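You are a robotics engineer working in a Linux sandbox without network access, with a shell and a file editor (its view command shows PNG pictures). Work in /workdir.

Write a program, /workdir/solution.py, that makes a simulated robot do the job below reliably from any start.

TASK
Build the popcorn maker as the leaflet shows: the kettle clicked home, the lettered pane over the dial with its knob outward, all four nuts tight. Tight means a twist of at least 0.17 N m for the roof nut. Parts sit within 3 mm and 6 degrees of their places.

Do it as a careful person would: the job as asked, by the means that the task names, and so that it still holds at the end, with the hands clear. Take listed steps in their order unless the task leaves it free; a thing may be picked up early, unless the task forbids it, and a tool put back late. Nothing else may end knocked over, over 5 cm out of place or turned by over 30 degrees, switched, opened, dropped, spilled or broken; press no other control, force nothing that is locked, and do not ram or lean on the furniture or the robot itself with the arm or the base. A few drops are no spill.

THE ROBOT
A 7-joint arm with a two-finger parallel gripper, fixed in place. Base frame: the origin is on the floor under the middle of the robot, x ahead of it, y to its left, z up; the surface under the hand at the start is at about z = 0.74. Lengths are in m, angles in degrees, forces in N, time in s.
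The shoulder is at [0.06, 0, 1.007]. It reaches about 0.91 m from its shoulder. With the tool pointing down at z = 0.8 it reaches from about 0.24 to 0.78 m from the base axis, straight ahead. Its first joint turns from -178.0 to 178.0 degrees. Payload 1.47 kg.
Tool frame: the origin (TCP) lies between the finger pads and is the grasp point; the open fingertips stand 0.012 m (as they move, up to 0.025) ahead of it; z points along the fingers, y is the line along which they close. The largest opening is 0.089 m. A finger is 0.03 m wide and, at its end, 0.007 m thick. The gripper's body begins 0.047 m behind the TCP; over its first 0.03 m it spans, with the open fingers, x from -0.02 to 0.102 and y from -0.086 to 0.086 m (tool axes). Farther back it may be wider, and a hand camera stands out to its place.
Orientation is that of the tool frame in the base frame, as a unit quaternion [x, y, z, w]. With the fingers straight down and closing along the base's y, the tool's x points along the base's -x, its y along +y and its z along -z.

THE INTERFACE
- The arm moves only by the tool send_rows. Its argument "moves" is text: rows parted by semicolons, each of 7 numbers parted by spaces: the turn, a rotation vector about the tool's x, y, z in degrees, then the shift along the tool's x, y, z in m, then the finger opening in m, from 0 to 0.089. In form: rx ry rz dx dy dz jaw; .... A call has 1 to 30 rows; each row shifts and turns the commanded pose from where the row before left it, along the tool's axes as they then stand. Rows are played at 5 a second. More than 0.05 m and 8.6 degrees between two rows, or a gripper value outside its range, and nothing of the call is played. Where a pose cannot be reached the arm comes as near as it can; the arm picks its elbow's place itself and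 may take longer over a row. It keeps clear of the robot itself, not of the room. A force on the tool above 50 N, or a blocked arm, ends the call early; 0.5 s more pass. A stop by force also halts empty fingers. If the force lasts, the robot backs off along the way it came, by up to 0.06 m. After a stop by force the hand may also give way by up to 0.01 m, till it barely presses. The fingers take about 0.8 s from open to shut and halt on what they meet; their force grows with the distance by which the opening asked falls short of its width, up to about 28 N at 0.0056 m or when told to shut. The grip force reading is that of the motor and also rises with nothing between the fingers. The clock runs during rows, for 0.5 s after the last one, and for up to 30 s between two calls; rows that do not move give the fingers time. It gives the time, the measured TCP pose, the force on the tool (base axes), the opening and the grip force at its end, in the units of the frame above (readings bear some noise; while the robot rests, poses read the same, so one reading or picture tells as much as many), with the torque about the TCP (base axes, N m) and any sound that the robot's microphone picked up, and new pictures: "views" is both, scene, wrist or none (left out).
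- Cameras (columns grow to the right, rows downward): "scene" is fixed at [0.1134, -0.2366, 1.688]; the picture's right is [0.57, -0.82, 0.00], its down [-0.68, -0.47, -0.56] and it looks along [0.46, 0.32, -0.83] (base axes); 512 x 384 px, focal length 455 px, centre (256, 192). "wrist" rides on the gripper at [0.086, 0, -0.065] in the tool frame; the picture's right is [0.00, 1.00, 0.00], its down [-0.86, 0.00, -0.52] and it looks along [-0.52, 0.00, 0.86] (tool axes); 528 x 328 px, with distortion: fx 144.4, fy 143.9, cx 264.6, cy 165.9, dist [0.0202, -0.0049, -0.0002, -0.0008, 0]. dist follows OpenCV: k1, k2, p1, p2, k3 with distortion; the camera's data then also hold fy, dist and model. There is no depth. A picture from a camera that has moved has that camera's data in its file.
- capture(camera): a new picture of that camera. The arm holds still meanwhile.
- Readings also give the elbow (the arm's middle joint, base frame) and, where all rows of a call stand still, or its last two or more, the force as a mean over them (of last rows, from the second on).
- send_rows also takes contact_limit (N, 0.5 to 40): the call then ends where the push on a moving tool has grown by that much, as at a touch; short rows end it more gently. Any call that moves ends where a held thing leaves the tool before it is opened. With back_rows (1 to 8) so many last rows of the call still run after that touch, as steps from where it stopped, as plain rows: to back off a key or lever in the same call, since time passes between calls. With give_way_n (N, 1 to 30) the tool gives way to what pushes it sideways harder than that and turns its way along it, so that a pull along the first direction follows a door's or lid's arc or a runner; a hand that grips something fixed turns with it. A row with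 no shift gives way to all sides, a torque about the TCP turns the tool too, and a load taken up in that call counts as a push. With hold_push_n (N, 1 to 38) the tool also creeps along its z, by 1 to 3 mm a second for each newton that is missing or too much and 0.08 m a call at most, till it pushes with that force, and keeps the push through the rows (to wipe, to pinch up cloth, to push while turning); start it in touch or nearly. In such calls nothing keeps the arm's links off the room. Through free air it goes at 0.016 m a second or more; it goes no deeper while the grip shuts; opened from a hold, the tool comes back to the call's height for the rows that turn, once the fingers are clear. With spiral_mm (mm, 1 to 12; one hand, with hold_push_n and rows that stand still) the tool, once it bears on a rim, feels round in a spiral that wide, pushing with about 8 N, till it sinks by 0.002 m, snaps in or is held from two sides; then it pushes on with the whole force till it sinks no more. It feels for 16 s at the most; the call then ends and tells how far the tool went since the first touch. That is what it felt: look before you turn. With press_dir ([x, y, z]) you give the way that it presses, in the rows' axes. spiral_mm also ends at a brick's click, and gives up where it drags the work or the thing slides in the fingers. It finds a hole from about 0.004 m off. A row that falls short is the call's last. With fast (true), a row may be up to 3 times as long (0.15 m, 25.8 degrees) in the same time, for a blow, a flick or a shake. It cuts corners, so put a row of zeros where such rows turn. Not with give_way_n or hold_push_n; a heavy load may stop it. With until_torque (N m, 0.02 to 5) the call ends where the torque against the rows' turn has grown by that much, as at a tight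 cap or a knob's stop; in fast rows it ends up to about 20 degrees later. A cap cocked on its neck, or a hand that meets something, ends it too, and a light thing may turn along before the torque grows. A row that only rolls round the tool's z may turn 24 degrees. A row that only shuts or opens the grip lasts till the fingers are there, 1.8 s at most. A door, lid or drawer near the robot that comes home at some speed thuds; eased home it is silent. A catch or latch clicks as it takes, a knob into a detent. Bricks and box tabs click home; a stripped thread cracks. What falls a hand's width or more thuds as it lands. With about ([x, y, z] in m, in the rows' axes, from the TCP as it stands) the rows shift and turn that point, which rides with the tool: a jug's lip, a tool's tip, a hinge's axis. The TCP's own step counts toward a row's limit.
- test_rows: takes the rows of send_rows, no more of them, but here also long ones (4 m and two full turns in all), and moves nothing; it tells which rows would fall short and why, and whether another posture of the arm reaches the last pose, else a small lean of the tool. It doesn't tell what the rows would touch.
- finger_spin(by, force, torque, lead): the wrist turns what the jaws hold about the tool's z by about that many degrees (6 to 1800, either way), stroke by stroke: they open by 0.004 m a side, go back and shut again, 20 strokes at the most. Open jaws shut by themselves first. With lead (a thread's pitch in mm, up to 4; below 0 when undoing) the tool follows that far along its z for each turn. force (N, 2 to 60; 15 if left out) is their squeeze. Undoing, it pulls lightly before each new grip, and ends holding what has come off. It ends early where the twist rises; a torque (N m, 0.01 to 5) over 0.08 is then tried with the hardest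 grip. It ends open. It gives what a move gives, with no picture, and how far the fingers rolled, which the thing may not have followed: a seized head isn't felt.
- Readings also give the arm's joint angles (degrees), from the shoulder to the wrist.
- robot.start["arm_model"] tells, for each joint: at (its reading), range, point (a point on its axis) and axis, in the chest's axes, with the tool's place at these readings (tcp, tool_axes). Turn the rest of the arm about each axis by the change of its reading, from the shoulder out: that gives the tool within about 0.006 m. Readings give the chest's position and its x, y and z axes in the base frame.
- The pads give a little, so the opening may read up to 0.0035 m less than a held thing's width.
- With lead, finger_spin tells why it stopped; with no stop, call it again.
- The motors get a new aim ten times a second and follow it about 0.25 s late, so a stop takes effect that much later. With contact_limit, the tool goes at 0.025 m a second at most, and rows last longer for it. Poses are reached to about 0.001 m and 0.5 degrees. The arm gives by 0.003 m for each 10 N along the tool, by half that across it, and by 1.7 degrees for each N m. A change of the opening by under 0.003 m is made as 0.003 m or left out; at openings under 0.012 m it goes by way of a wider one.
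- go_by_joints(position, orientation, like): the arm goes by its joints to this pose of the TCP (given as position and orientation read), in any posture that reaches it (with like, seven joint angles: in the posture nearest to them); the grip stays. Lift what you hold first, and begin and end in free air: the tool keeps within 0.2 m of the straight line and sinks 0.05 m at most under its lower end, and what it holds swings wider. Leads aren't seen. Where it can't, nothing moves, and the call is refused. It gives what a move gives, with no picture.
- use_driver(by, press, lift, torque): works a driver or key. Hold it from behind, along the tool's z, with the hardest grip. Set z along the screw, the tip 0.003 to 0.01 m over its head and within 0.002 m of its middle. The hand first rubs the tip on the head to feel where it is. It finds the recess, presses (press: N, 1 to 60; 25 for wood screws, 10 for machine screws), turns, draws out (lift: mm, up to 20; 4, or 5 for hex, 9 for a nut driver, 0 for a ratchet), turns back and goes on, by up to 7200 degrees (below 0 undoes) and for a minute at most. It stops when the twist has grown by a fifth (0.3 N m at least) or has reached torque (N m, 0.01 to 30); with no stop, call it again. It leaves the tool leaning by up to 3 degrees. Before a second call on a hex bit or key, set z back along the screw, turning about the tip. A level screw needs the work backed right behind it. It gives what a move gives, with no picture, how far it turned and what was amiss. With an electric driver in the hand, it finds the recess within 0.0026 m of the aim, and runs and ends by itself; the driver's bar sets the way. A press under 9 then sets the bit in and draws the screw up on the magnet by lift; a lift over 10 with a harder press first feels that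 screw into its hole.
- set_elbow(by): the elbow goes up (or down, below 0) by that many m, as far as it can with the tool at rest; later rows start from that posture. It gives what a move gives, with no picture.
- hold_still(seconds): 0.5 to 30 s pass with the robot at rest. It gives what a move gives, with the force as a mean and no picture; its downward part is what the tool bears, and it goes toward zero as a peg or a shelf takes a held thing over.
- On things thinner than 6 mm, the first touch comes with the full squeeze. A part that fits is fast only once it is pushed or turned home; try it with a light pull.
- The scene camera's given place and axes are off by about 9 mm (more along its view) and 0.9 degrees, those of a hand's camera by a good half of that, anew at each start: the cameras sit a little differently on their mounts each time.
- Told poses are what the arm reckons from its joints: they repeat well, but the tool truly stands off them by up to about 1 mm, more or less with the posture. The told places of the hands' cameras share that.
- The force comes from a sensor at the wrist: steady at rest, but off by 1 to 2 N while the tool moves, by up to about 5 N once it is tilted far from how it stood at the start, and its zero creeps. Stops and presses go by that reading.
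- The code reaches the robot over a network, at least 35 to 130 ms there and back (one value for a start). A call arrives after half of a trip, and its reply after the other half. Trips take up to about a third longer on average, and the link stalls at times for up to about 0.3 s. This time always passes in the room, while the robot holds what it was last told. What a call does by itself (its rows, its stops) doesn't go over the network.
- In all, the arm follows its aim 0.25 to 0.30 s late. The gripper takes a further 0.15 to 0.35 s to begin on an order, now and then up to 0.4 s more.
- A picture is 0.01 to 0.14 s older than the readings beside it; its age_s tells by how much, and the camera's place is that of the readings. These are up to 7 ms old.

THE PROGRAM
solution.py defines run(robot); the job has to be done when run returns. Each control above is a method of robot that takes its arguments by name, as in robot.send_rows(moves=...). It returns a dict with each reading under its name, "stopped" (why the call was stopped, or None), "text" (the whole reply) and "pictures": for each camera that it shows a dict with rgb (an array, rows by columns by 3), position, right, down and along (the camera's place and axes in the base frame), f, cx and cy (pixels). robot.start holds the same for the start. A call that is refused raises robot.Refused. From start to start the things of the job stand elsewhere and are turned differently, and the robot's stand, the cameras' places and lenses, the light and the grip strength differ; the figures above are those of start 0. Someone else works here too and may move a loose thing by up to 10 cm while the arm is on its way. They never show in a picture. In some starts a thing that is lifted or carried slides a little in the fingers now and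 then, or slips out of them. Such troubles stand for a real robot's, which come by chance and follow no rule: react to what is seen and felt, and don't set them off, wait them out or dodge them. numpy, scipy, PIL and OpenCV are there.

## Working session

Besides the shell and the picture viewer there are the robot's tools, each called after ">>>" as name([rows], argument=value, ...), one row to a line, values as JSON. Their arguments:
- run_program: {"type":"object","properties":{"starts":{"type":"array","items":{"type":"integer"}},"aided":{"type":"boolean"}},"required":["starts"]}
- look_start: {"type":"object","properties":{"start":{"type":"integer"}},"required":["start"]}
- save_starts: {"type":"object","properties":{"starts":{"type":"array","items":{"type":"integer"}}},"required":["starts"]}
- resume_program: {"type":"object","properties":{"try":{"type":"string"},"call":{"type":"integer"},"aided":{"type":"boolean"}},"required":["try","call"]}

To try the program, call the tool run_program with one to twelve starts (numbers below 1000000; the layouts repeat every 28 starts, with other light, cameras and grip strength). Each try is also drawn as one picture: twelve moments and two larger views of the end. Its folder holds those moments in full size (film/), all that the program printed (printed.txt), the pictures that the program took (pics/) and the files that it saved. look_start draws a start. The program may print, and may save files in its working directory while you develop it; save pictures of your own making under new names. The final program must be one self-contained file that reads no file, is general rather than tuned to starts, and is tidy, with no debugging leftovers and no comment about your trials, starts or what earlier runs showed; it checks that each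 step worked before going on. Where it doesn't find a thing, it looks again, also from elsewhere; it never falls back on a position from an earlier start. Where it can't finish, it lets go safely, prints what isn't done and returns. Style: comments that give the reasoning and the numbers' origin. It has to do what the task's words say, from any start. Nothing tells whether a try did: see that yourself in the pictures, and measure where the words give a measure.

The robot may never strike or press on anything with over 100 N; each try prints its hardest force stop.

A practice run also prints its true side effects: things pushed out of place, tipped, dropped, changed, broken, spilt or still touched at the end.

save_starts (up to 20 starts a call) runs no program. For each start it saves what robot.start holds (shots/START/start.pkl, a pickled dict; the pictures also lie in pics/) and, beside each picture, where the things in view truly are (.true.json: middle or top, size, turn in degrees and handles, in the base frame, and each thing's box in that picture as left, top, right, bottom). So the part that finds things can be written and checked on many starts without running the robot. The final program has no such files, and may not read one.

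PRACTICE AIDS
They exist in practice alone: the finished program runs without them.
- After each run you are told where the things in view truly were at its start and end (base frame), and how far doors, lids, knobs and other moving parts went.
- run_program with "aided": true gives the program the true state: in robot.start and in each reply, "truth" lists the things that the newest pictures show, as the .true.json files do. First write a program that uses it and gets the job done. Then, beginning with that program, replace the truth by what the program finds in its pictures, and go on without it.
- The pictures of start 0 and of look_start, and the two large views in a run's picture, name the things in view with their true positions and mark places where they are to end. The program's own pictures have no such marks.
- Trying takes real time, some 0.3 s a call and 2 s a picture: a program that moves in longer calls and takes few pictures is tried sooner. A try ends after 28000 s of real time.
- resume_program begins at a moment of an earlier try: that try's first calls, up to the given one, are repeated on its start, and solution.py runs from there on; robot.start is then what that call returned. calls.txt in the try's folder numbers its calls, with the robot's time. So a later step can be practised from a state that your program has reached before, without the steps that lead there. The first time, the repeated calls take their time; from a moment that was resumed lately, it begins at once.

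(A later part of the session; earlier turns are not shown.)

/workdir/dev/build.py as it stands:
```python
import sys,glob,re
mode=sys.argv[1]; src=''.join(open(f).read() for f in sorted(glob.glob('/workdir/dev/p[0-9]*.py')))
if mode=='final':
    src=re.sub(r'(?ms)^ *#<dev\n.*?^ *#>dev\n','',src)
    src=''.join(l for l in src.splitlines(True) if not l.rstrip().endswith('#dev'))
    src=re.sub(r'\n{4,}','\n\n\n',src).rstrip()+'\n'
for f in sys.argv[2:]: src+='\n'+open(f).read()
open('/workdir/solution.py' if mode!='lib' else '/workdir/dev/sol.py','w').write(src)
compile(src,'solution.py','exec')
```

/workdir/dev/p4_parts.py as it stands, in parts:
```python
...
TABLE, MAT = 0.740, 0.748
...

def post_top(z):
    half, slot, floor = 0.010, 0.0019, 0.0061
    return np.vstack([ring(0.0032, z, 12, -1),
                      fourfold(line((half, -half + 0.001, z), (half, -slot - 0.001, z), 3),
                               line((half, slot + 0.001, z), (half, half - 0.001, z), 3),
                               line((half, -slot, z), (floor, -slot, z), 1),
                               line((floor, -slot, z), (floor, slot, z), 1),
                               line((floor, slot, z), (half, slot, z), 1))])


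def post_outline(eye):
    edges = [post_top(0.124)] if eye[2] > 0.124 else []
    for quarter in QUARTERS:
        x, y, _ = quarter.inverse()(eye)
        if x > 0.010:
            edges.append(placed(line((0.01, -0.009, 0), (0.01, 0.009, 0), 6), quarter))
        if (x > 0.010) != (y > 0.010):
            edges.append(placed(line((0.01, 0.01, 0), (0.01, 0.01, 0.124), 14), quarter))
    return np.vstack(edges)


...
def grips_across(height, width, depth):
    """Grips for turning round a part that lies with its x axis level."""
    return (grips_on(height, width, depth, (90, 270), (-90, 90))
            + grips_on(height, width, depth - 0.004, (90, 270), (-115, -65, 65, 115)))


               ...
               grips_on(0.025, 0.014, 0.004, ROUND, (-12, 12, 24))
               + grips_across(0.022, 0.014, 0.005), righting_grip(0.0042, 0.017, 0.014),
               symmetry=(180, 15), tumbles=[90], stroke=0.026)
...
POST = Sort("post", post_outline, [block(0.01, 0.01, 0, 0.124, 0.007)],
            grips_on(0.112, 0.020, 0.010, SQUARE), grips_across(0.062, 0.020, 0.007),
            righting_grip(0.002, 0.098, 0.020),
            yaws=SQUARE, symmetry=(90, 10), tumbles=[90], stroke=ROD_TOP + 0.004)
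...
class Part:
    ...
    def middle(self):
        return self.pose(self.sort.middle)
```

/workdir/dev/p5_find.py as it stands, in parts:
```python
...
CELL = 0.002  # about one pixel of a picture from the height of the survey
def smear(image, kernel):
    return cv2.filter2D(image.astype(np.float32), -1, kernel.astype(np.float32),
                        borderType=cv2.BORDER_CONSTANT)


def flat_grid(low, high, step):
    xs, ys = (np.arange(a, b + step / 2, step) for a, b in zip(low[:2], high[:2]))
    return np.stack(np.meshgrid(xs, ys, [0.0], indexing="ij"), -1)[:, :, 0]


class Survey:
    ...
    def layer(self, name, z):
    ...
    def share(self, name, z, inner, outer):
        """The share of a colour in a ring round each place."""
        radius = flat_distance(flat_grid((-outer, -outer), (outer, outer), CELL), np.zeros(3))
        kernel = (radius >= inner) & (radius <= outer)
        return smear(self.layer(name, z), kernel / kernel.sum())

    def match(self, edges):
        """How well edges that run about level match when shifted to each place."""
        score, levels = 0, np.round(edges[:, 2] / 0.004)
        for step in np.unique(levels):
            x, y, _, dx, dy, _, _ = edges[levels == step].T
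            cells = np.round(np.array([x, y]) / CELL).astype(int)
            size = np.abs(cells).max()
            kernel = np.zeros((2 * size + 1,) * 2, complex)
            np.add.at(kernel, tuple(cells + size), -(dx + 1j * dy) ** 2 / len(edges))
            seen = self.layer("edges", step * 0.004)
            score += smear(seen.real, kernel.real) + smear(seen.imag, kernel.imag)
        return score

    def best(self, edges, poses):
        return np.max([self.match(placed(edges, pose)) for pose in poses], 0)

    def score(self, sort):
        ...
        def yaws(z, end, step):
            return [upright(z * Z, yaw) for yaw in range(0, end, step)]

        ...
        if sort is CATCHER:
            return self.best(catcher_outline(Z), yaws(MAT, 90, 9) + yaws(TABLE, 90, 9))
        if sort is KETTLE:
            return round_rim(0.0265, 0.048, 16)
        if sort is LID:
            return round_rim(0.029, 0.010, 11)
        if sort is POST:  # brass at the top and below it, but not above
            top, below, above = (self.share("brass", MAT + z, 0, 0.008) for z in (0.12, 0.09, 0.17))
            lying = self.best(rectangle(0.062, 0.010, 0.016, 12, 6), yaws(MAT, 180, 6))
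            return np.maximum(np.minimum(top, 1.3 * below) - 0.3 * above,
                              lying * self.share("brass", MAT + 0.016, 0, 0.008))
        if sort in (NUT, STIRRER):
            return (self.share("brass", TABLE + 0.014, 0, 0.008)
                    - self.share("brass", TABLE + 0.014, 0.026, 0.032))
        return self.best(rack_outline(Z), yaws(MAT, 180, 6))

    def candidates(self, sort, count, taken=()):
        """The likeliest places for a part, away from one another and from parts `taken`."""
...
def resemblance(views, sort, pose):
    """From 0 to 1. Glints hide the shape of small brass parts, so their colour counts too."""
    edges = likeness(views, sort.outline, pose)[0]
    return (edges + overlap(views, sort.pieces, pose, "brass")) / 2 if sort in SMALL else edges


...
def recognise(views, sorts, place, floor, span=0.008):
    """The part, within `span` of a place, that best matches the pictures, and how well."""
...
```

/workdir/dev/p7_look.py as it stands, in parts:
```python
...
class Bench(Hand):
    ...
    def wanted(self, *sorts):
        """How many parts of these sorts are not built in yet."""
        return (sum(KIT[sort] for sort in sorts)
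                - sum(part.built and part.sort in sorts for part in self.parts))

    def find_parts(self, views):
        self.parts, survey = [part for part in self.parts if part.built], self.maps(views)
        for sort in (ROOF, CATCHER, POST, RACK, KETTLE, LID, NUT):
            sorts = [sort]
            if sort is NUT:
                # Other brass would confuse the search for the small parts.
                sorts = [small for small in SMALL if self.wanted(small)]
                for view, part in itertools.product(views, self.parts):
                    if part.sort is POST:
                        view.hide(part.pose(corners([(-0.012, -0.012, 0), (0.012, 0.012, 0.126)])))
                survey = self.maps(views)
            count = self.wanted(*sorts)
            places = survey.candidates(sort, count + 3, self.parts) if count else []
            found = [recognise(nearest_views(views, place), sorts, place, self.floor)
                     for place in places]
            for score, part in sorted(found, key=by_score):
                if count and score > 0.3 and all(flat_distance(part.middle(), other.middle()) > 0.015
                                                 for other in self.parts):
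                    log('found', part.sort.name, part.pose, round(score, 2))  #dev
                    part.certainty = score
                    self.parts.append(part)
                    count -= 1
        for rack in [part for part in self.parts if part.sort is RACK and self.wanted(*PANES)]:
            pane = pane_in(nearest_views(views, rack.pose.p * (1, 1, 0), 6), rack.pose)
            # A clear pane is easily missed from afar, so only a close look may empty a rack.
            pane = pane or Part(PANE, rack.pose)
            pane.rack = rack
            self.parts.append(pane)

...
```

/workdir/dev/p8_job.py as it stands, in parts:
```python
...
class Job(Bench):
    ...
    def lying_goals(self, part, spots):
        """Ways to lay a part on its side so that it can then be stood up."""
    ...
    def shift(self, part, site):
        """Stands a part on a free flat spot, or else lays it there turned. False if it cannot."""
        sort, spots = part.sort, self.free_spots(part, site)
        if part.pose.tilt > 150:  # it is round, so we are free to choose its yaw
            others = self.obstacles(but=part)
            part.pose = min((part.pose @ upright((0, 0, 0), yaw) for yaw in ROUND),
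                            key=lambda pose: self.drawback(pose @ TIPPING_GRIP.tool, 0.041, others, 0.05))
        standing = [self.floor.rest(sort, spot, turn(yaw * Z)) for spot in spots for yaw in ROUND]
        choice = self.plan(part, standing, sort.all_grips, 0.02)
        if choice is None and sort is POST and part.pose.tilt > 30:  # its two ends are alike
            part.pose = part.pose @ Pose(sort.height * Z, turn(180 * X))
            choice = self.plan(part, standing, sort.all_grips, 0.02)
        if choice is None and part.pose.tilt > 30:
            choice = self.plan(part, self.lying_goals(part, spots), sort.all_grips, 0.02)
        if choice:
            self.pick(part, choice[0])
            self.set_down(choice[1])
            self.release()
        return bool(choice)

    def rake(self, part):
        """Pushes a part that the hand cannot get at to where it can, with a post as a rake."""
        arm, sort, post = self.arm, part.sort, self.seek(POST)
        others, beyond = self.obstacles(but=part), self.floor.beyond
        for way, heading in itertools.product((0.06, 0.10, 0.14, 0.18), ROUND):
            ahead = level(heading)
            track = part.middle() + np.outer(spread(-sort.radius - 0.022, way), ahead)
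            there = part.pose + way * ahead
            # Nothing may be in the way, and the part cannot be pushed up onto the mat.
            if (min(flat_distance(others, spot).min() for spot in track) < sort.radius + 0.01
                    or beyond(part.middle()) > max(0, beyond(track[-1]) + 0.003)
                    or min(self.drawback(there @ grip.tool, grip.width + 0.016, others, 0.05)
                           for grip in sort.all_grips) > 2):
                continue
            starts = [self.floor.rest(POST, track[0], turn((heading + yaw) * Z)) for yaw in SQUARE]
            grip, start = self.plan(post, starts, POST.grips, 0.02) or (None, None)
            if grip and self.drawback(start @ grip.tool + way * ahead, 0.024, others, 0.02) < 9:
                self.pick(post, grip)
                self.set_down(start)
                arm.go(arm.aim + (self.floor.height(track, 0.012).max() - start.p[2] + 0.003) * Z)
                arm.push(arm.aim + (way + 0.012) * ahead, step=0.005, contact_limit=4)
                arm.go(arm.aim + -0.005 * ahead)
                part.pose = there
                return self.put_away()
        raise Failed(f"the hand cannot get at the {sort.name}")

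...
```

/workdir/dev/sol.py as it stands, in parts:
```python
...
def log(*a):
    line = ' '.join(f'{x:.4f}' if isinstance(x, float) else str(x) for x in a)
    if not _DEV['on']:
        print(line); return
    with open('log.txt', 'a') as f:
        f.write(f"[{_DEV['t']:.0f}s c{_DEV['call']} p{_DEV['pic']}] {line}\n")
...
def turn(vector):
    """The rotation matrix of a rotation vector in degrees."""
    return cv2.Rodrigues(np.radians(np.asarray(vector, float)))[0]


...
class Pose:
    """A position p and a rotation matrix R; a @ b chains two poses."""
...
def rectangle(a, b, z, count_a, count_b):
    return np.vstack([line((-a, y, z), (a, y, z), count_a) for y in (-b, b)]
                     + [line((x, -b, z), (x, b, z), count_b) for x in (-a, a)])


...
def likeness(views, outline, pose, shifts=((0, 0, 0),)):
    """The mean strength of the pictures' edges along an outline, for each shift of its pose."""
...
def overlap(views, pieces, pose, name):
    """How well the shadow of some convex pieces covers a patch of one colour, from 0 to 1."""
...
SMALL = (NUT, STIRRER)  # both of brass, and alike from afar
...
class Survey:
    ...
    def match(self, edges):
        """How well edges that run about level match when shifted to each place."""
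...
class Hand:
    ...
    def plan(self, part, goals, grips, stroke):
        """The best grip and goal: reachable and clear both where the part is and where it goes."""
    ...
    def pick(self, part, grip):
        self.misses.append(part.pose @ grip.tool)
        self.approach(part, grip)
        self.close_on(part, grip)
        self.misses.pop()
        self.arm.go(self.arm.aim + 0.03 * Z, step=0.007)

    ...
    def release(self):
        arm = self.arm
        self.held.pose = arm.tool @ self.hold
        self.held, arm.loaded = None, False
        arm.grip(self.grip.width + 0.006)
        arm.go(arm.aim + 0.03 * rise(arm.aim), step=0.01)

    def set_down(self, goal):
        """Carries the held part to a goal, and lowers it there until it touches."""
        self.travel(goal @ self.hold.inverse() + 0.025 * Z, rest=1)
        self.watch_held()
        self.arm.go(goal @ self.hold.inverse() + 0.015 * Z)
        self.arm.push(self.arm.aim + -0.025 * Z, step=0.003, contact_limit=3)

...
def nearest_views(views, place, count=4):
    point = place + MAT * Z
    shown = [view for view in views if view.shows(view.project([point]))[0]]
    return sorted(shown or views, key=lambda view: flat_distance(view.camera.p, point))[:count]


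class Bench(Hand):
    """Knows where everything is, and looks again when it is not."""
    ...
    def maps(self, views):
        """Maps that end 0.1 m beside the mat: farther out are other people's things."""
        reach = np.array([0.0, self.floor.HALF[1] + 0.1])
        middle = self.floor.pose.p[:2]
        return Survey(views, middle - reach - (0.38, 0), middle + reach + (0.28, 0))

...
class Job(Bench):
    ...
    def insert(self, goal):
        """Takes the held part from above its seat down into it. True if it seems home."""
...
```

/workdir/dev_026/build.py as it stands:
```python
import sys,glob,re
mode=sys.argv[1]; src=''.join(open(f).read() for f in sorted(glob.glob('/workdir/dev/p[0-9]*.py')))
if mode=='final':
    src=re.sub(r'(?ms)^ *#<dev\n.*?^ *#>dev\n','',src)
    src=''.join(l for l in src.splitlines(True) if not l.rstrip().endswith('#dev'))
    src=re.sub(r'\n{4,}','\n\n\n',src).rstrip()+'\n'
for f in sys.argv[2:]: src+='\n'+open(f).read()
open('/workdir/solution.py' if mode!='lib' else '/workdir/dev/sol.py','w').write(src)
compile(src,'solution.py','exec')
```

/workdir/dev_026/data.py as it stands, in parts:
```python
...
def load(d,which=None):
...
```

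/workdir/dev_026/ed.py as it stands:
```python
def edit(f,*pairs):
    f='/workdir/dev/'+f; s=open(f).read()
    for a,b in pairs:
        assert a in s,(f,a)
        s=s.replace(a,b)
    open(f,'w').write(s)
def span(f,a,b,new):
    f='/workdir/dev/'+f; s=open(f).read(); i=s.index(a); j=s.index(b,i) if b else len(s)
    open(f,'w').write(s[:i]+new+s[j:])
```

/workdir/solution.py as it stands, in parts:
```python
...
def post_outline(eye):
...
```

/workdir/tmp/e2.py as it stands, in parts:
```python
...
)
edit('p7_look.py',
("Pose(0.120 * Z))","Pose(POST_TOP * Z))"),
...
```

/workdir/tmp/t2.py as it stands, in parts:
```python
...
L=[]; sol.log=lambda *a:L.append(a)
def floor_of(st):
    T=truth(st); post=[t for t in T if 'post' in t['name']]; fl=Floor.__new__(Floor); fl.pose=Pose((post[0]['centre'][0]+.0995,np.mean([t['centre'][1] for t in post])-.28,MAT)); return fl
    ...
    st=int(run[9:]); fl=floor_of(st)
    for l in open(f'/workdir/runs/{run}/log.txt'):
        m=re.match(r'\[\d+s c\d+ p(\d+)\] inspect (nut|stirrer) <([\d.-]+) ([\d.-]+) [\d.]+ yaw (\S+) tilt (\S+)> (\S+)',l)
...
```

```bash
cd /workdir; for d in runs/02[0-7]_*; do grep -H -B3 "left the tool" $d/log.txt 2>/dev/null | grep -E "left the tool" | sed -E 's/runs\///; s/\/log.txt//' | cut -c1-150; done | head -40; echo; for d in runs/02[0-7]_*; do grep -H "MISHAP" $d/log.txt 2>/dev/null | sed -E 's/.*MISHAP//' ; done | sort | uniq -c | sort -rn
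```

```text
021_start118:[183s c102 p30]   rows 15 {} off [  73.1 -130.3  -28.1] <0.7011 -0.1862 0.8694 yaw -45.0 tilt 179.7> gap 0.0000 F [-0.1 -0.1 -0.1] | stop
025_start112:[120s c65 p23]   rows 14 {} off [ 27.3 210.2  78.4] <0.6669 0.2429 0.9572 yaw 15.2 tilt 180.0> gap 0.0000 F [-0.3  0.1 -0.6] | stopped in
025_start114:[470s c262 p60]   rows 15 {} off [-110.9  195.8    3.9] <0.5824 0.0747 1.0819 yaw 0.5 tilt 168.2> gap 0.0000 F [ 0.2  0.4 -0.3] | stopped
026_start114:[965s c521 p103]   rows 5 {} off [ 0.2 -0.1  0.1] <0.6630 0.3097 0.8270 yaw 46.8 tilt 179.7> gap 0.0000 F [0.6 0.2 0.2] | stopped in row 
026_start114:[1102s c596 p120]   rows 15 {} off [-106.8  -81.2   33.8] <0.5844 -0.0717 1.0207 yaw -6.9 tilt 179.8> gap 0.0000 F [0.5 0.4 0.2] | stoppe
026_start118:[270s c134 p45]   rows 5 {} off [-0.2 -0.3  0. ] <0.7010 -0.1861 0.8276 yaw -45.0 tilt 179.7> gap 0.0428 F [ 0.4 -0.6  0.2] | stopped in 
026_start118:[271s c135 p45]   rows 30 {'contact_limit': 10} off [  -0.2    0.  -147.5] <0.7008 -0.1861 0.8284 yaw -45.0 tilt 179.7> gap 0.0000 F [ 0.
026_start118:[516s c273 p76]   rows 15 {} off [-39.7 315.6 -25.8] <0.5232 0.3252 1.0539 yaw 0.2 tilt 179.7> gap 0.0000 F [ 0.6 -0.5  0. ] | stopped in
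026_start123:[787s c483 p87]   rows 14 {} off [ 43.7 133.6 176.3] <0.6421 -0.1964 1.0580 yaw -91.1 tilt 178.8> gap 0.0000 F [ 0.1  0.3 -0.3] | stopped
026_start124:[432s c229 p63]   rows 5 {} off [ 1.   0.2 -2.8] <0.5901 -0.1493 0.8128 yaw -60.3 tilt 179.7> gap 0.0000 F [-0.4  0.4 -0.2] | stopped in 
027_start153:[175s c96 p30]   rows 13 {} off [  82.8 -142.2   98.3] <0.7100 -0.1038 1.0039 yaw -14.6 tilt 179.9> gap 0.0000 F [-0.1  0.1 -0.4] | stopp
027_start153:[923s c537 p101]   rows 30 {} off [ -7.  -10.4   1.5] <0.4920 0.3011 1.0170 yaw 24.9 tilt 131.2> gap 0.0000 F [-0.5 -0.5 -0.7] | stopped 

     10  a part slipped out of the fingers
      8  no side pane was found
      5  the nut cannot be taken so that it fits
      5  the dial was not found
      5  the base was not found
      5  a move was stopped: stopped in row 23: the force on the tool passed its limit at 50 N (the readings are from after the stop); the commanded pose is now the measured one
      4  no nut was found
      3  the fingers missed the side pane
      3  the arm does not reach a pose
      2  the side pane is not in its place
      2  the side pane does not go home
      2  the nut is no longer where it was
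      2  the nut has slid too far in the fingers
      2  the hand cannot get at the nut
      2  a move was stopped: stopped in row 9: the force on the tool passed its limit at 50 N (the readings are from after the stop); the commanded pose is now the measured one
      1  the fingers missed the lid
      1  the catcher is no longer where it was
      1  the catcher has slid too far in the fingers
      1  the base is no longer where it was
      1  a move was stopped: stopped in row 8: the force on the tool passed its limit at 50 N (the readings are from after the stop); the commanded pose is now the measured one
      1  a move was stopped: stopped in row 6: the force on the tool passed its limit at 50 N (the readings are from after the stop); the commanded pose is now the measured one
      1  a move was stopped: stopped in row 13: the force on the tool passed its limit at 50 N (the readings are from after the stop); the commanded pose is now the measured one
      1  a move was stopped: stopped in row 12: the force on the tool passed its limit at 50 N (the readings are from after the stop); the commanded pose is now the measured one
      1  a move was stopped: stopped in row 11: the force on the tool passed its limit at 50 N (the readings are from after the stop); the commanded pose is now the measured one
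```

```bash
cd /workdir; cat dev/data.py; cat tmp/t2.py; ls runs/028_start147/pics | sed -n 100,125p
```

```text
import sys,glob,json,os; sys.path.insert(0,'/workdir/dev')
from sol import *
from sol import _DEV
_DEV['on']=False
def load(d,which=None):
    d=glob.glob(f'/workdir/runs/{d}*')[0] if not d.startswith('/') else d
    fs=sorted(glob.glob(d+'/pics/*wrist.png'))[1:]; meta=[json.loads(l) for l in open(d+'/pics.txt')]
    out=[]
    for k,(f,m) in enumerate(zip(fs,meta)):
        if which is not None and k+1 not in which: continue
        p=json.load(open(f[:-4]+'.json')); p['rgb']=cv2.imread(f)[...,::-1]
        v=View(p,np.array(m['tcp']),m['gap'],np.array(m['mount'])); v.number=m['n']; v.meta=m; out.append(v)
    return out
def truth(start):
    seen=[]
    for c in ['scene','wrist']:
        for t in json.load(open(f'/workdir/shots/{start%28}/pics/000_{c}.true.json'))['things']:
            if not any(s['name']==t['name'] and s['centre']==t['centre'] for s in seen): seen.append(t)
    return seen
def true_base(start):
    t=[t for t in truth(start) if 'base' in t['name']][0]; p=upright([*t['centre'][:2],.798],t['yaw']-90); return p+-0.004*p.R[:,0]
def fix_mount(views,base):
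    m=np.zeros(6)
    for n,re in((64,(10,8,6,4,3)),(None,(2,1.5,1.2))):
        E=placed(base_outline(None)[:n],base)
        x,q=fit_edges(lambda x,f:[(v.mount_at(m+x),E) for v in views],[.01,.01,.01,1,1,1],re); m=m+x
    for v in views: v.mount_at(m)
    return m,q
def montage(n=6,f='/workdir/tmp/a.png'):
    ims=_DEV.pop('ims'); n=min(n,len(ims))
    while len(ims)%n: ims.append(np.zeros_like(ims[0]))
    cv2.imwrite(f,np.vstack([np.hstack(ims[i:i+n]) for i in range(0,len(ims),n)]))
S17=[112,114,116,117,118,119,121,123,125,128,132,138]
import sys; sys.path.insert(0,'/workdir/dev')
from data import *
import sol,re,time
L=[]; sol.log=lambda *a:L.append(a)
def floor_of(st):
    T=truth(st); post=[t for t in T if 'post' in t['name']]; fl=Floor.__new__(Floor); fl.pose=Pose((post[0]['centre'][0]+.0995,np.mean([t['centre'][1] for t in post])-.28,MAT)); return fl
if __name__=='__main__':
  for run in sys.argv[1:]:
    st=int(run[9:]); fl=floor_of(st)
    for l in open(f'/workdir/runs/{run}/log.txt'):
        m=re.match(r'\[\d+s c\d+ p(\d+)\] inspect (nut|stirrer) <([\d.-]+) ([\d.-]+) [\d.]+ yaw (\S+) tilt (\S+)> (\S+)',l)
        if not m or float(m[7])<.4: continue
        p=int(m[1]); V=load(run,range(p-2,p+1)); pos=np.array([float(m[3]),float(m[4]),0]); tilt=float(m[6])
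        pos=Pose(pos,turn(float(m[5])*Z)@turn(tilt*X))(NUT.middle) if m[2]=='nut' else pos
        t0=time.time(); s,part=recognise(V,SMALL,pos*(1,1,0)+(.001,-.002,0),fl)
        print(st,p,m[2],m[6],'->',sorted(L[-1][1],key=lambda r:-r[1])[:3],f'{time.time()-t0:.1f}s')
159_wrist.png
161_wrist.json
161_wrist.png
163_wrist.json
163_wrist.png
165_wrist.json
165_wrist.png
168_wrist.json
168_wrist.png
172_wrist.json
172_wrist.png
174_wrist.json
174_wrist.png
176_wrist.json
176_wrist.png
185_wrist.json
185_wrist.png
187_wrist.json
187_wrist.png
189_wrist.json
189_wrist.png
191_wrist.json
191_wrist.png
193_wrist.json
193_wrist.png
195_wrist.json
```

```bash
cd /workdir; python3 dev/build.py lib; cat > tmp/v1.py <<'E'
import sys; sys.path.insert(0,'/workdir/dev')
from data import *
import re
def pn(run,pat,k=0):
    return [int(re.match(r'\[\d+s c\d+ p(\d+)\]',l)[1]) for l in open(f'/workdir/runs/{run}/log.txt') if re.search(pat,l)][k]
a=pn('028_start147','inspect post .*tilt 90'); b=pn('028_start185','inspect stirrer .*tilt 90',1); c=pn('028_start185','pregrasp stirrer',-1)
print(a,b,c)
V=load('028_start147',range(a-2,a+1))+load('028_start185',[b-2,b-1,c])
im=np.vstack([np.hstack([v.rgb[...,::-1] for v in V[i:i+3]]) for i in (0,3)])
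cv2.imwrite('/workdir/tmp/a.png',im)
for v in V: print(v.number,[(t['name'],t['centre'],t.get('tilt'),t.get('yaw')) for t in v.meta['truth'] or [] if ('post' in t['name'] and t.get('tilt',0)>20) or 'stirr' in t['name']])
E
python3 tmp/v1.py
```

```text
55 86 185
53 [('kernel stirrer', [0.465, -0.055, 0.76], 13, -167.0), ('corner post', [0.427, 0.453, 0.75], 90, -32.0)]
54 [('kernel stirrer', [0.465, -0.055, 0.76], 13, -167.0), ('corner post', [0.427, 0.453, 0.75], 90, -32.0)]
55 [('kernel stirrer', [0.465, -0.055, 0.76], 13, -167.0), ('corner post', [0.427, 0.453, 0.75], 90, -32.0)]
84 [('kernel stirrer', [0.508, -0.14, 0.755], 90, 51.0), ('corner post', [0.438, 0.314, 0.754], 86, 54.0)]
85 [('kernel stirrer', [0.508, -0.14, 0.755], 90, 51.0), ('corner post', [0.438, 0.314, 0.754], 86, 54.0)]
185 [('kernel stirrer', [0.508, -0.14, 0.755], 90, 51.0), ('corner post', [0.438, 0.315, 0.754], 86, 54.0)][ WARN:0@0.792] global loadsave.cpp:1063 imwrite_ Unsupported depth image for selected encoder is fallbacked to CV_8U.
```

View /workdir/tmp/a.png

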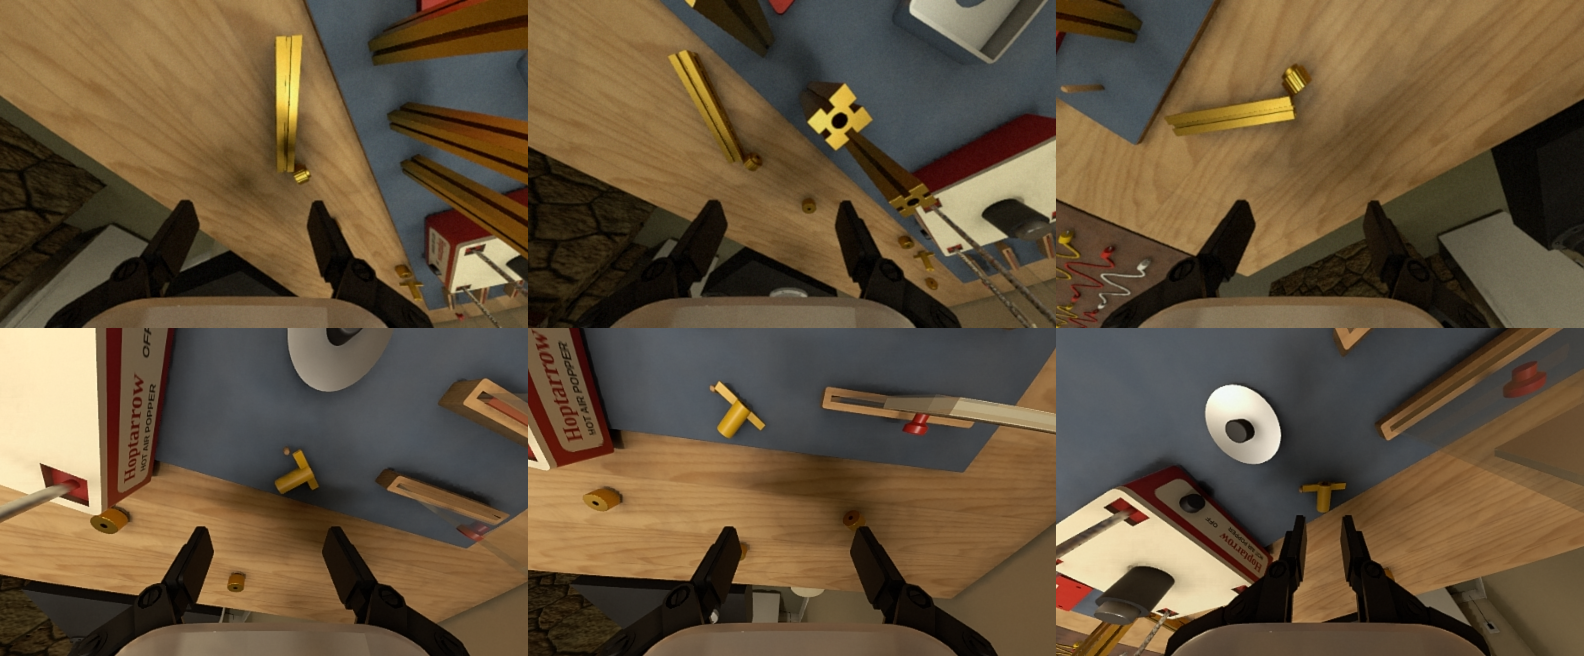

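```bash
cd /workdir; cp -r dev dev_028; cat > tmp/e.py <<'E'
import sys; sys.path.insert(0,'dev')
from ed import *
edit('dev/p4_parts.py',
("""    edges = [post_top(0.124)] if eye[2] > 0.124 else []
""","""    edges = [post_end(0.124)] if eye[2] > 0.124 else []
    if eye[2] < 0 or np.abs(eye[:2]).max() <= 0.010 and not edges:
        edges.append(post_end(0) * (1, 1, 1, 1, 1, 1, -1))
"""),
("def post_top(z):","def post_end(z):"),
("grips_across(0.022, 0.014, 0.005)","grips_across(0.027, 0.014, 0.005)"))
edit('dev/p5_find.py',
("""    def match(self, edges):""","""    def bar(self, name, z, half):
        \"\"\"The share of a colour in a rectangle round each place, turned as fits best.\"\"\"
        grid = flat_grid((-half[0],) * 2, (half[0],) * 2, CELL)
        kernels = [(np.abs(grid @ turn(yaw * Z))[..., :2] <= half).all(-1)
                   for yaw in range(0, 180, 6)]
        return np.max([smear(self.layer(name, z), each / each.sum()) for each in kernels], 0)

    def match(self, edges):"""),
("""            lying = self.best(rectangle(0.062, 0.010, 0.016, 12, 6), yaws(MAT, 180, 6))
            return np.maximum(np.minimum(top, 1.3 * below) - 0.3 * above,
                              lying * self.share("brass", MAT + 0.016, 0, 0.008))
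""","""            lying = self.bar("brass", MAT + 0.008, (0.064, 0.011))
            return np.maximum(np.minimum(top, 1.3 * below) - 0.3 * above, lying)
"""))
span('dev/p8_job.py',"        choice = self.plan(part, standing, sort.all_grips, 0.02)\n        if choice is None and sort is POST","    def rake(self",
'''        options, ends = [standing], [part.pose]
        if part.pose.tilt > 30:
            options.append(self.lying_goals(part, spots))
            if sort is POST:  # its two ends are alike
                ends.append(part.pose @ Pose(sort.height * Z, turn(180 * X)))
        for goals, pose in itertools.product(options, ends):
            part.pose = pose
            choice = self.plan(part, goals, sort.all_grips, 0.02)
            if choice:
                self.pick(part, choice[0])
                self.set_down(choice[1])
                self.release()
                return True
        return False

''')
E
cat dev/ed.py; python3 tmp/e.py; sed -n '/def shift/,/def rake/p' dev/p8_job.py; python3 dev/build.py lib
cat > tmp/v2.py <<'E'
import sys; sys.path.insert(0,'/workdir/dev'); sys.path.insert(0,'/workdir/tmp')
from t2 import *
for run in sys.argv[1:]:
    st=int(run[9:]); fl=floor_of(st)
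    meta=[json.loads(l) for l in open(f'/workdir/runs/{run}/pics.txt')]
    ns=[m['n'] for m in meta if m['tag']=='survey']
    groups=[ns[i:i+8] for i in range(0,len(ns),8)]
    for g in groups[1:4]:
        V=load(run,g); b=Bench.__new__(Bench); b.floor=fl; S=b.maps(V); L.clear()
        pl=S.candidates(POST,7)
        print(run,g[0],[ (tuple(np.round(l[2],3).tolist()),l[3]) for l in L])
        found=sorted([recognise(nearest_views(V,p),[POST],p,fl) for p in pl],key=by_score)
        print('   ',[(round(float(s),2),np.round(p.middle()[:2],3).tolist(),round(p.pose.tilt)) for s,p in found])
E
python3 tmp/v2.py 028_start147 028_start168 028_start185
```

```text
def edit(f,*pairs):
    f='/workdir/dev/'+f; s=open(f).read()
    for a,b in pairs:
        assert a in s,(f,a)
        s=s.replace(a,b)
    open(f,'w').write(s)
def span(f,a,b,new):
    f='/workdir/dev/'+f; s=open(f).read(); i=s.index(a); j=s.index(b,i) if b else len(s)
    open(f,'w').write(s[:i]+new+s[j:])
    def shift(self, part, site):
        """Stands a part on a free flat spot, or else lays it there turned. False if it cannot."""
        sort, spots = part.sort, self.free_spots(part, site)
        if part.pose.tilt > 150:  # it is round, so we are free to choose its yaw
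            others = self.obstacles(but=part)
            part.pose = min((part.pose @ upright((0, 0, 0), yaw) for yaw in ROUND),
                            key=lambda pose: self.drawback(pose @ TIPPING_GRIP.tool, 0.041, others, 0.05))
        standing = [self.floor.rest(sort, spot, turn(yaw * Z)) for spot in spots for yaw in ROUND]
        choice = self.plan(part, standing, sort.all_grips, 0.02)
        if choice is None and sort is POST and part.pose.tilt > 30:  # its two ends are alike
            part.pose = part.pose @ Pose(sort.height * Z, turn(180 * X))
            choice = self.plan(part, standing, sort.all_grips, 0.02)
        if choice is None and part.pose.tilt > 30:
            choice = self.plan(part, self.lying_goals(part, spots), sort.all_grips, 0.02)
        if choice:
            self.pick(part, choice[0])
            self.set_down(choice[1])
            self.release()
        return bool(choice)

    def rake(self, part):
028_start147 15 [((0.523, 0.524), 0.78), ((0.521, 0.314), 0.77), ((0.523, 0.378), 0.76), ((0.523, 0.452), 0.44), ((0.431, 0.254), 0.37), ((0.475, 0.02), 0.31), ((0.477, 0.16), 0.29)]
    [(0.63, [0.522, 0.385], 0), (0.57, [0.523, 0.455], 0), (0.54, [0.521, 0.524], 0), (0.54, [0.522, 0.315], 0), (0.21, [0.472, 0.168], 90), (0.19, [0.472, 0.028], 90), (0.18, [0.421, 0.254], 90)]
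028_start147 45 [((0.523, 0.45), 0.78), ((0.523, 0.31), 0.57), ((0.527, 0.384), 0.55), ((0.435, 0.402), 0.54), ((0.451, 0.43), 0.51), ((0.431, 0.292), 0.47), ((0.439, 0.378), 0.45)]
    [(0.61, [0.523, 0.315], 0), (0.54, [0.522, 0.454], 0), (0.53, [0.523, 0.385], 0), (0.4, [0.443, 0.427], 90), (0.26, [0.438, 0.41], 90), (0.26, [0.422, 0.29], 90), (0.2, [0.448, 0.369], 90)]
028_start147 56 [((0.521, 0.31), 0.74), ((0.523, 0.458), 0.64), ((0.465, 0.47), 0.55), ((0.451, 0.448), 0.51), ((0.435, 0.42), 0.5), ((0.525, 0.382), 0.47), ((0.437, 0.396), 0.39)]
    [(0.69, [0.522, 0.315], 0), (0.58, [0.523, 0.385], 0), (0.55, [0.522, 0.454], 0), (0.33, [0.443, 0.442], 90), (0.31, [0.434, 0.427], 90), (0.28, [0.472, 0.464], 90), (0.26, [0.432, 0.403], 90)]
028_start168 15 [((0.525, 0.402), 0.78), ((0.523, 0.334), 0.75), ((0.523, 0.264), 0.58), ((0.523, 0.474), 0.57), ((0.521, 0.38), 0.44), ((0.523, 0.304), 0.29), ((0.521, 0.358), 0.29)]
    [(0.55, [0.524, 0.406], 0), (0.44, [0.524, 0.476], 0), (0.43, [0.522, 0.336], 0), (0.4, [0.523, 0.266], 0), (0.25, [0.526, 0.386], 90), (0.24, [0.527, 0.346], 90), (0.23, [0.527, 0.313], 90)]
028_start168 47 [((0.525, 0.258), 0.71), ((0.523, 0.404), 0.63), ((0.461, 0.43), 0.56), ((0.449, 0.346), 0.53), ((0.523, 0.334), 0.51), ((0.441, 0.11), 0.4), ((0.471, 0.45), 0.39)]
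    [(0.59, [0.524, 0.266], 0), (0.47, [0.523, 0.336], 0), (0.46, [0.522, 0.404], 0), (0.42, [0.469, 0.451], 90), (0.31, [0.469, 0.437], 90), (0.21, [0.453, 0.354], 90), (0.09, [0.443, 0.111], 90)]
028_start185 15 [((0.525, 0.35), 0.69), ((0.525, 0.426), 0.52), ((0.433, -0.23), 0.51), ((0.527, 0.282), 0.46), ((0.525, 0.21), 0.45), ((0.415, 0.48), 0.41), ((0.519, 0.372), 0.37)]
    [(0.75, [0.523, 0.215], 0), (0.74, [0.523, 0.355], 0), (0.73, [0.523, 0.285], 0), (0.71, [0.523, 0.425], 0), (0.29, [0.525, 0.376], 90), (0.23, [0.422, -0.233], 90), (0.13, [0.424, 0.487], 90)]
028_start185 47 [((0.525, 0.214), 0.66), ((0.523, 0.278), 0.58), ((0.431, 0.352), 0.52), ((0.439, 0.312), 0.51), ((0.455, 0.334), 0.48), ((0.523, 0.346), 0.48), ((0.433, 0.278), 0.35)]
    [(0.78, [0.523, 0.285], 0), (0.75, [0.523, 0.215], 0), (0.69, [0.523, 0.355], 0), (0.47, [0.439, 0.316], 90), (0.34, [0.422, 0.347], 90), (0.3, [0.455, 0.332], 90), (0.25, [0.422, 0.268], 90)]
028_start185 64 [((0.523, 0.28), 0.66), ((0.523, 0.35), 0.52), ((0.525, 0.21), 0.48), ((0.433, 0.296), 0.43), ((0.455, 0.354), 0.41), ((0.451, 0.282), 0.4), ((0.429, 0.372), 0.39)]
    [(0.73, [0.523, 0.215], 0), (0.73, [0.523, 0.355], 0), (0.71, [0.523, 0.285], 0), (0.34, [0.421, 0.361], 90), (0.25, [0.431, 0.303], 90), (0.23, [0.451, 0.361], 90), (0.21, [0.452, 0.291], 90)]Traceback (most recent call last):
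  File "/workdir/tmp/e.py", line 3, in <module>
    edit('dev/p4_parts.py',
    ~~~~^^^^^^^^^^^^^^^^^^^
    ("""    edges = [post_top(0.124)] if eye[2] > 0.124 else []
    ^^^^^^^^^^^^^^^^^^^^^^^^^^^^^^^^^^^^^^^^^^^^^^^^^^^^^^^^^^^
    ...<4 lines>...
    ("def post_top(z):","def post_end(z):"),
    ^^^^^^^^^^^^^^^^^^^^^^^^^^^^^^^^^^^^^^^^
    ("grips_across(0.022, 0.014, 0.005)","grips_across(0.027, 0.014, 0.005)"))
    ^^^^^^^^^^^^^^^^^^^^^^^^^^^^^^^^^^^^^^^^^^^^^^^^^^^^^^^^^^^^^^^^^^^^^^^^^^
  File "/workdir/dev/ed.py", line 2, in edit
    f='/workdir/dev/'+f; s=open(f).read()
                           ~~~~^^^
FileNotFoundError: [Errno 2] No such file or directory: '/workdir/dev/dev/p4_parts.py'
```

```bash
cd /workdir; sed -i "s#'dev/p#'p#" tmp/e.py; python3 tmp/e.py && python3 dev/build.py lib && python3 tmp/v2.py 028_start147 028_start168 028_start185
```

```text
028_start147 15 [((0.523, 0.524), 0.78), ((0.521, 0.314), 0.77), ((0.523, 0.378), 0.76), ((0.523, 0.452), 0.44), ((0.431, 0.254), 0.37), ((0.465, 0.076), 0.32), ((0.475, 0.02), 0.31)]
    [(0.63, [0.522, 0.385], 0), (0.57, [0.523, 0.455], 0), (0.54, [0.521, 0.524], 0), (0.54, [0.522, 0.315], 0), (0.25, [0.466, 0.075], 90), (0.18, [0.421, 0.254], 90), (0.15, [0.474, 0.024], 90)]
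028_start147 45 [((0.427, 0.446), 0.87), ((0.523, 0.45), 0.78), ((0.417, 0.426), 0.76), ((0.437, 0.466), 0.75), ((0.449, 0.486), 0.63), ((0.411, 0.404), 0.62), ((0.523, 0.31), 0.57)]
    [(0.61, [0.523, 0.315], 0), (0.54, [0.522, 0.454], 0), (0.38, [0.426, 0.453], 90), (0.34, [0.42, 0.431], 90), (0.26, [0.42, 0.413], 90), (0.26, [0.453, 0.485], 90), (0.19, [0.443, 0.467], 90)]
028_start147 56 [((0.427, 0.448), 0.87), ((0.419, 0.426), 0.75), ((0.521, 0.31), 0.74), ((0.439, 0.468), 0.74), ((0.523, 0.458), 0.64), ((0.451, 0.488), 0.61), ((0.409, 0.406), 0.61)]
    [(0.69, [0.522, 0.315], 0), (0.55, [0.522, 0.454], 0), (0.41, [0.425, 0.453], 90), (0.36, [0.412, 0.434], 90), (0.22, [0.429, 0.459], 90), (0.2, [0.448, 0.48], 90), (0.19, [0.416, 0.409], 90)]
028_start168 15 [((0.525, 0.402), 0.78), ((0.523, 0.334), 0.75), ((0.523, 0.264), 0.58), ((0.523, 0.474), 0.57), ((0.521, 0.38), 0.44), ((0.441, 0.052), 0.3), ((0.523, 0.304), 0.29)]
    [(0.55, [0.524, 0.406], 0), (0.44, [0.524, 0.476], 0), (0.43, [0.522, 0.336], 0), (0.4, [0.523, 0.266], 0), (0.24, [0.524, 0.385], 0), (0.19, [0.525, 0.313], 90), (0.16, [0.435, 0.051], 90)]
028_start168 47 [((0.525, 0.258), 0.71), ((0.469, 0.45), 0.7), ((0.523, 0.404), 0.63), ((0.447, 0.45), 0.63), ((0.491, 0.45), 0.58), ((0.451, 0.428), 0.55), ((0.425, 0.45), 0.55)]
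    [(0.59, [0.524, 0.266], 0), (0.46, [0.522, 0.404], 0), (0.42, [0.469, 0.451], 90), (0.29, [0.457, 0.451], 90), (0.26, [0.451, 0.438], 90), (0.26, [0.495, 0.457], 90), (0.21, [0.431, 0.446], 90)]
028_start185 15 [((0.525, 0.35), 0.69), ((0.525, 0.426), 0.52), ((0.433, -0.23), 0.51), ((0.527, 0.282), 0.46), ((0.525, 0.21), 0.45), ((0.415, 0.48), 0.41), ((0.383, 0.0), 0.37)]
    [(0.75, [0.523, 0.215], 0), (0.74, [0.523, 0.355], 0), (0.73, [0.523, 0.285], 0), (0.71, [0.523, 0.425], 0), (0.23, [0.422, -0.233], 90), (0.2, [0.424, 0.487], 90), (0.13, [0.384, 0.005], 90)]
028_start185 47 [((0.437, 0.314), 0.82), ((0.419, 0.328), 0.72), ((0.455, 0.3), 0.7), ((0.525, 0.214), 0.66), ((0.523, 0.278), 0.58), ((0.401, 0.342), 0.57), ((0.471, 0.284), 0.55)]
    [(0.78, [0.523, 0.285], 0), (0.75, [0.523, 0.215], 0), (0.47, [0.439, 0.316], 90), (0.38, [0.446, 0.311], 90), (0.34, [0.422, 0.335], 90), (0.23, [0.462, 0.293], 90), (0.07, [0.403, 0.347], 90)]
028_start185 64 [((0.439, 0.312), 0.76), ((0.421, 0.326), 0.68), ((0.523, 0.28), 0.66), ((0.457, 0.298), 0.63), ((0.403, 0.34), 0.54), ((0.523, 0.35), 0.52), ((0.477, 0.286), 0.49)]
    [(0.73, [0.523, 0.355], 0), (0.71, [0.523, 0.285], 0), (0.45, [0.439, 0.316], 90), (0.28, [0.421, 0.33], 90), (0.27, [0.454, 0.304], 90), (0.2, [0.471, 0.295], 90), (0.14, [0.401, 0.342], 90)]
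```

```bash
cd /workdir; cat > tmp/e.py <<'E'
import sys; sys.path.insert(0,'dev')
from ed import *
edit('p5_find.py',
("""            lying = self.bar("brass", MAT + 0.008, (0.064, 0.011))
""","""            lying = self.bar("brass", MAT + 0.008, (0.064, 0.011))
            lying *= lying == ndimage.maximum_filter(lying, 25)  # only its middle
"""),
('''    """From 0 to 1. Glints hide the shape of small brass parts, so their colour counts too."""
    edges = likeness(views, sort.outline, pose)[0]
    return (edges + overlap(views, sort.pieces, pose, "brass")) / 2 if sort in SMALL else edges
''','''    """From 0 to 1. Glints hide the shape of small or lying brass, so its colour counts too."""
    edges = likeness(views, sort.outline, pose)[0]
    if sort in SMALL or sort is POST and pose.tilt > 60:
        return (edges + overlap(views, sort.pieces, pose, "brass")) / 2
    return edges
'''))
edit('p7_look.py',("survey.candidates(sort, count + 3, self.parts) if count else []","survey.candidates(sort, count + spare, self.parts) if count else []"),
("            count = self.wanted(*sorts)\n","            count, spare = self.wanted(*sorts), 6 if sort is POST else 3\n"))
E
python3 tmp/e.py && python3 dev/build.py lib && sed -i 's/S.candidates(POST,7)/S.candidates(POST,10)/; /print(run,g\[0\]/d' tmp/v2.py && python3 tmp/v2.py 028_start147 028_start168 028_start185 | cut -c1-230
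```

```text
    [(0.63, [0.522, 0.385], 0), (0.57, [0.523, 0.455], 0), (0.54, [0.521, 0.524], 0), (0.54, [0.522, 0.315], 0), (0.25, [0.466, 0.075], 90), (0.22, [0.466, -0.023], 90), (0.21, [0.524, 0.485], 90), (0.18, [0.473, 0.166], 0), (0.15
    [(0.61, [0.523, 0.315], 0), (0.54, [0.522, 0.454], 0), (0.53, [0.523, 0.385], 0), (0.43, [0.427, 0.453], 90), (0.22, [0.442, 0.427], 90), (0.18, [0.438, 0.41], 90), (0.18, [0.448, 0.387], 90), (0.16, [0.422, 0.29], 90), (0.15,
    [(0.69, [0.522, 0.315], 0), (0.58, [0.523, 0.385], 0), (0.55, [0.522, 0.454], 0), (0.45, [0.425, 0.453], 90), (0.28, [0.425, 0.429], 90), (0.2, [0.443, 0.443], 90), (0.16, [0.47, 0.465], 90), (0.16, [0.429, 0.404], 90), (0.13,
    [(0.55, [0.524, 0.406], 0), (0.44, [0.524, 0.476], 0), (0.43, [0.522, 0.336], 0), (0.4, [0.523, 0.266], 0), (0.25, [0.525, 0.421], 90), (0.24, [0.524, 0.385], 0), (0.21, [0.435, 0.051], 90), (0.2, [0.525, 0.356], 0), (0.19, [0
    [(0.59, [0.524, 0.266], 0), (0.47, [0.523, 0.336], 0), (0.46, [0.522, 0.404], 0), (0.4, [0.469, 0.451], 90), (0.3, [0.473, 0.434], 90), (0.27, [0.523, 0.274], 0), (0.26, [0.451, 0.438], 90), (0.14, [0.439, 0.352], 90), (0.1, [
    [(0.75, [0.523, 0.215], 0), (0.74, [0.523, 0.355], 0), (0.73, [0.523, 0.285], 0), (0.71, [0.523, 0.425], 0), (0.28, [0.524, 0.409], 90), (0.25, [0.523, 0.364], 0), (0.21, [0.384, 0.005], 90), (0.17, [0.422, -0.233], 90), (0.16
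    [(0.78, [0.523, 0.285], 0), (0.75, [0.523, 0.215], 0), (0.69, [0.523, 0.355], 0), (0.51, [0.439, 0.316], 90), (0.27, [0.449, 0.325], 90), (0.25, [0.422, 0.343], 90), (0.22, [0.385, 0.003], 90), (0.15, [0.426, 0.288], 90), (0.1
    [(0.73, [0.523, 0.215], 0), (0.73, [0.523, 0.355], 0), (0.71, [0.523, 0.285], 0), (0.5, [0.439, 0.316], 90), (0.2, [0.447, 0.295], 90), (0.19, [0.421, 0.361], 90), (0.18, [0.422, -0.285], 90), (0.15, [0.469, 0.282], 90), (0.12
```

```bash
cd /workdir; cat > tmp/v3.py <<'E'
import sys; sys.path.insert(0,'/workdir/dev'); sys.path.insert(0,'/workdir/tmp')
from t2 import *
for run in ('028_start168','028_start185'):
    fl=floor_of(int(run[9:]))
    for l in open(f'/workdir/runs/{run}/log.txt'):
        m=re.match(r'\[\d+s c\d+ p(\d+)\] inspect post <([\d.-]+) ([\d.-]+) [\d.]+ yaw (\S+) tilt (90.0)> (\S+)',l)
        if not m: continue
        p=int(m[1]); V=load(run,range(p-2,p+1)); pos=Pose([float(m[2]),float(m[3]),0],turn(float(m[4])*Z)@turn(90*X))(POST.middle)
        s,part=recognise(V,[POST],pos*(1,1,0),fl); print(run,m[6],round(s,2),part.middle(),part.pose)
for e in ([0,0,-.1],[0,0,.05],[.1,0,.05],[0,0,.2],[.1,.1,-.1]): print(len(post_outline(np.array(e,float))))
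E
python3 tmp/v3.py; python3 dev/build.py dev; python3 -c "import ast;ast.parse(open('solution.py').read())"; tail -3 solution.py
```

```text
028_start168 0.5000 0.5 [0.4713 0.451  0.758 ] <0.4093 0.4511 0.7580 yaw 89.9 tilt 90.0>
028_start185 0.4900 0.55 [0.4385 0.3135 0.758 ] <0.3883 0.3498 0.7580 yaw 54.2 tilt 90.0>
028_start185 0.4900 0.53 [0.4381 0.3163 0.758 ] <0.3889 0.3540 0.7580 yaw 52.5 tilt 90.0>
028_start185 0.4900 0.52 [0.4384 0.3161 0.758 ] <0.3891 0.3537 0.7580 yaw 52.6 tilt 90.0>
028_start185 0.4900 0.51 [0.4384 0.3161 0.758 ] <0.3890 0.3536 0.7580 yaw 52.9 tilt 90.0>
48
48
34
48
88
    try: _run(robot)
    except Exception: log(_tb.format_exc()); print(_tb.format_exc()[-200:])
#>dev
```

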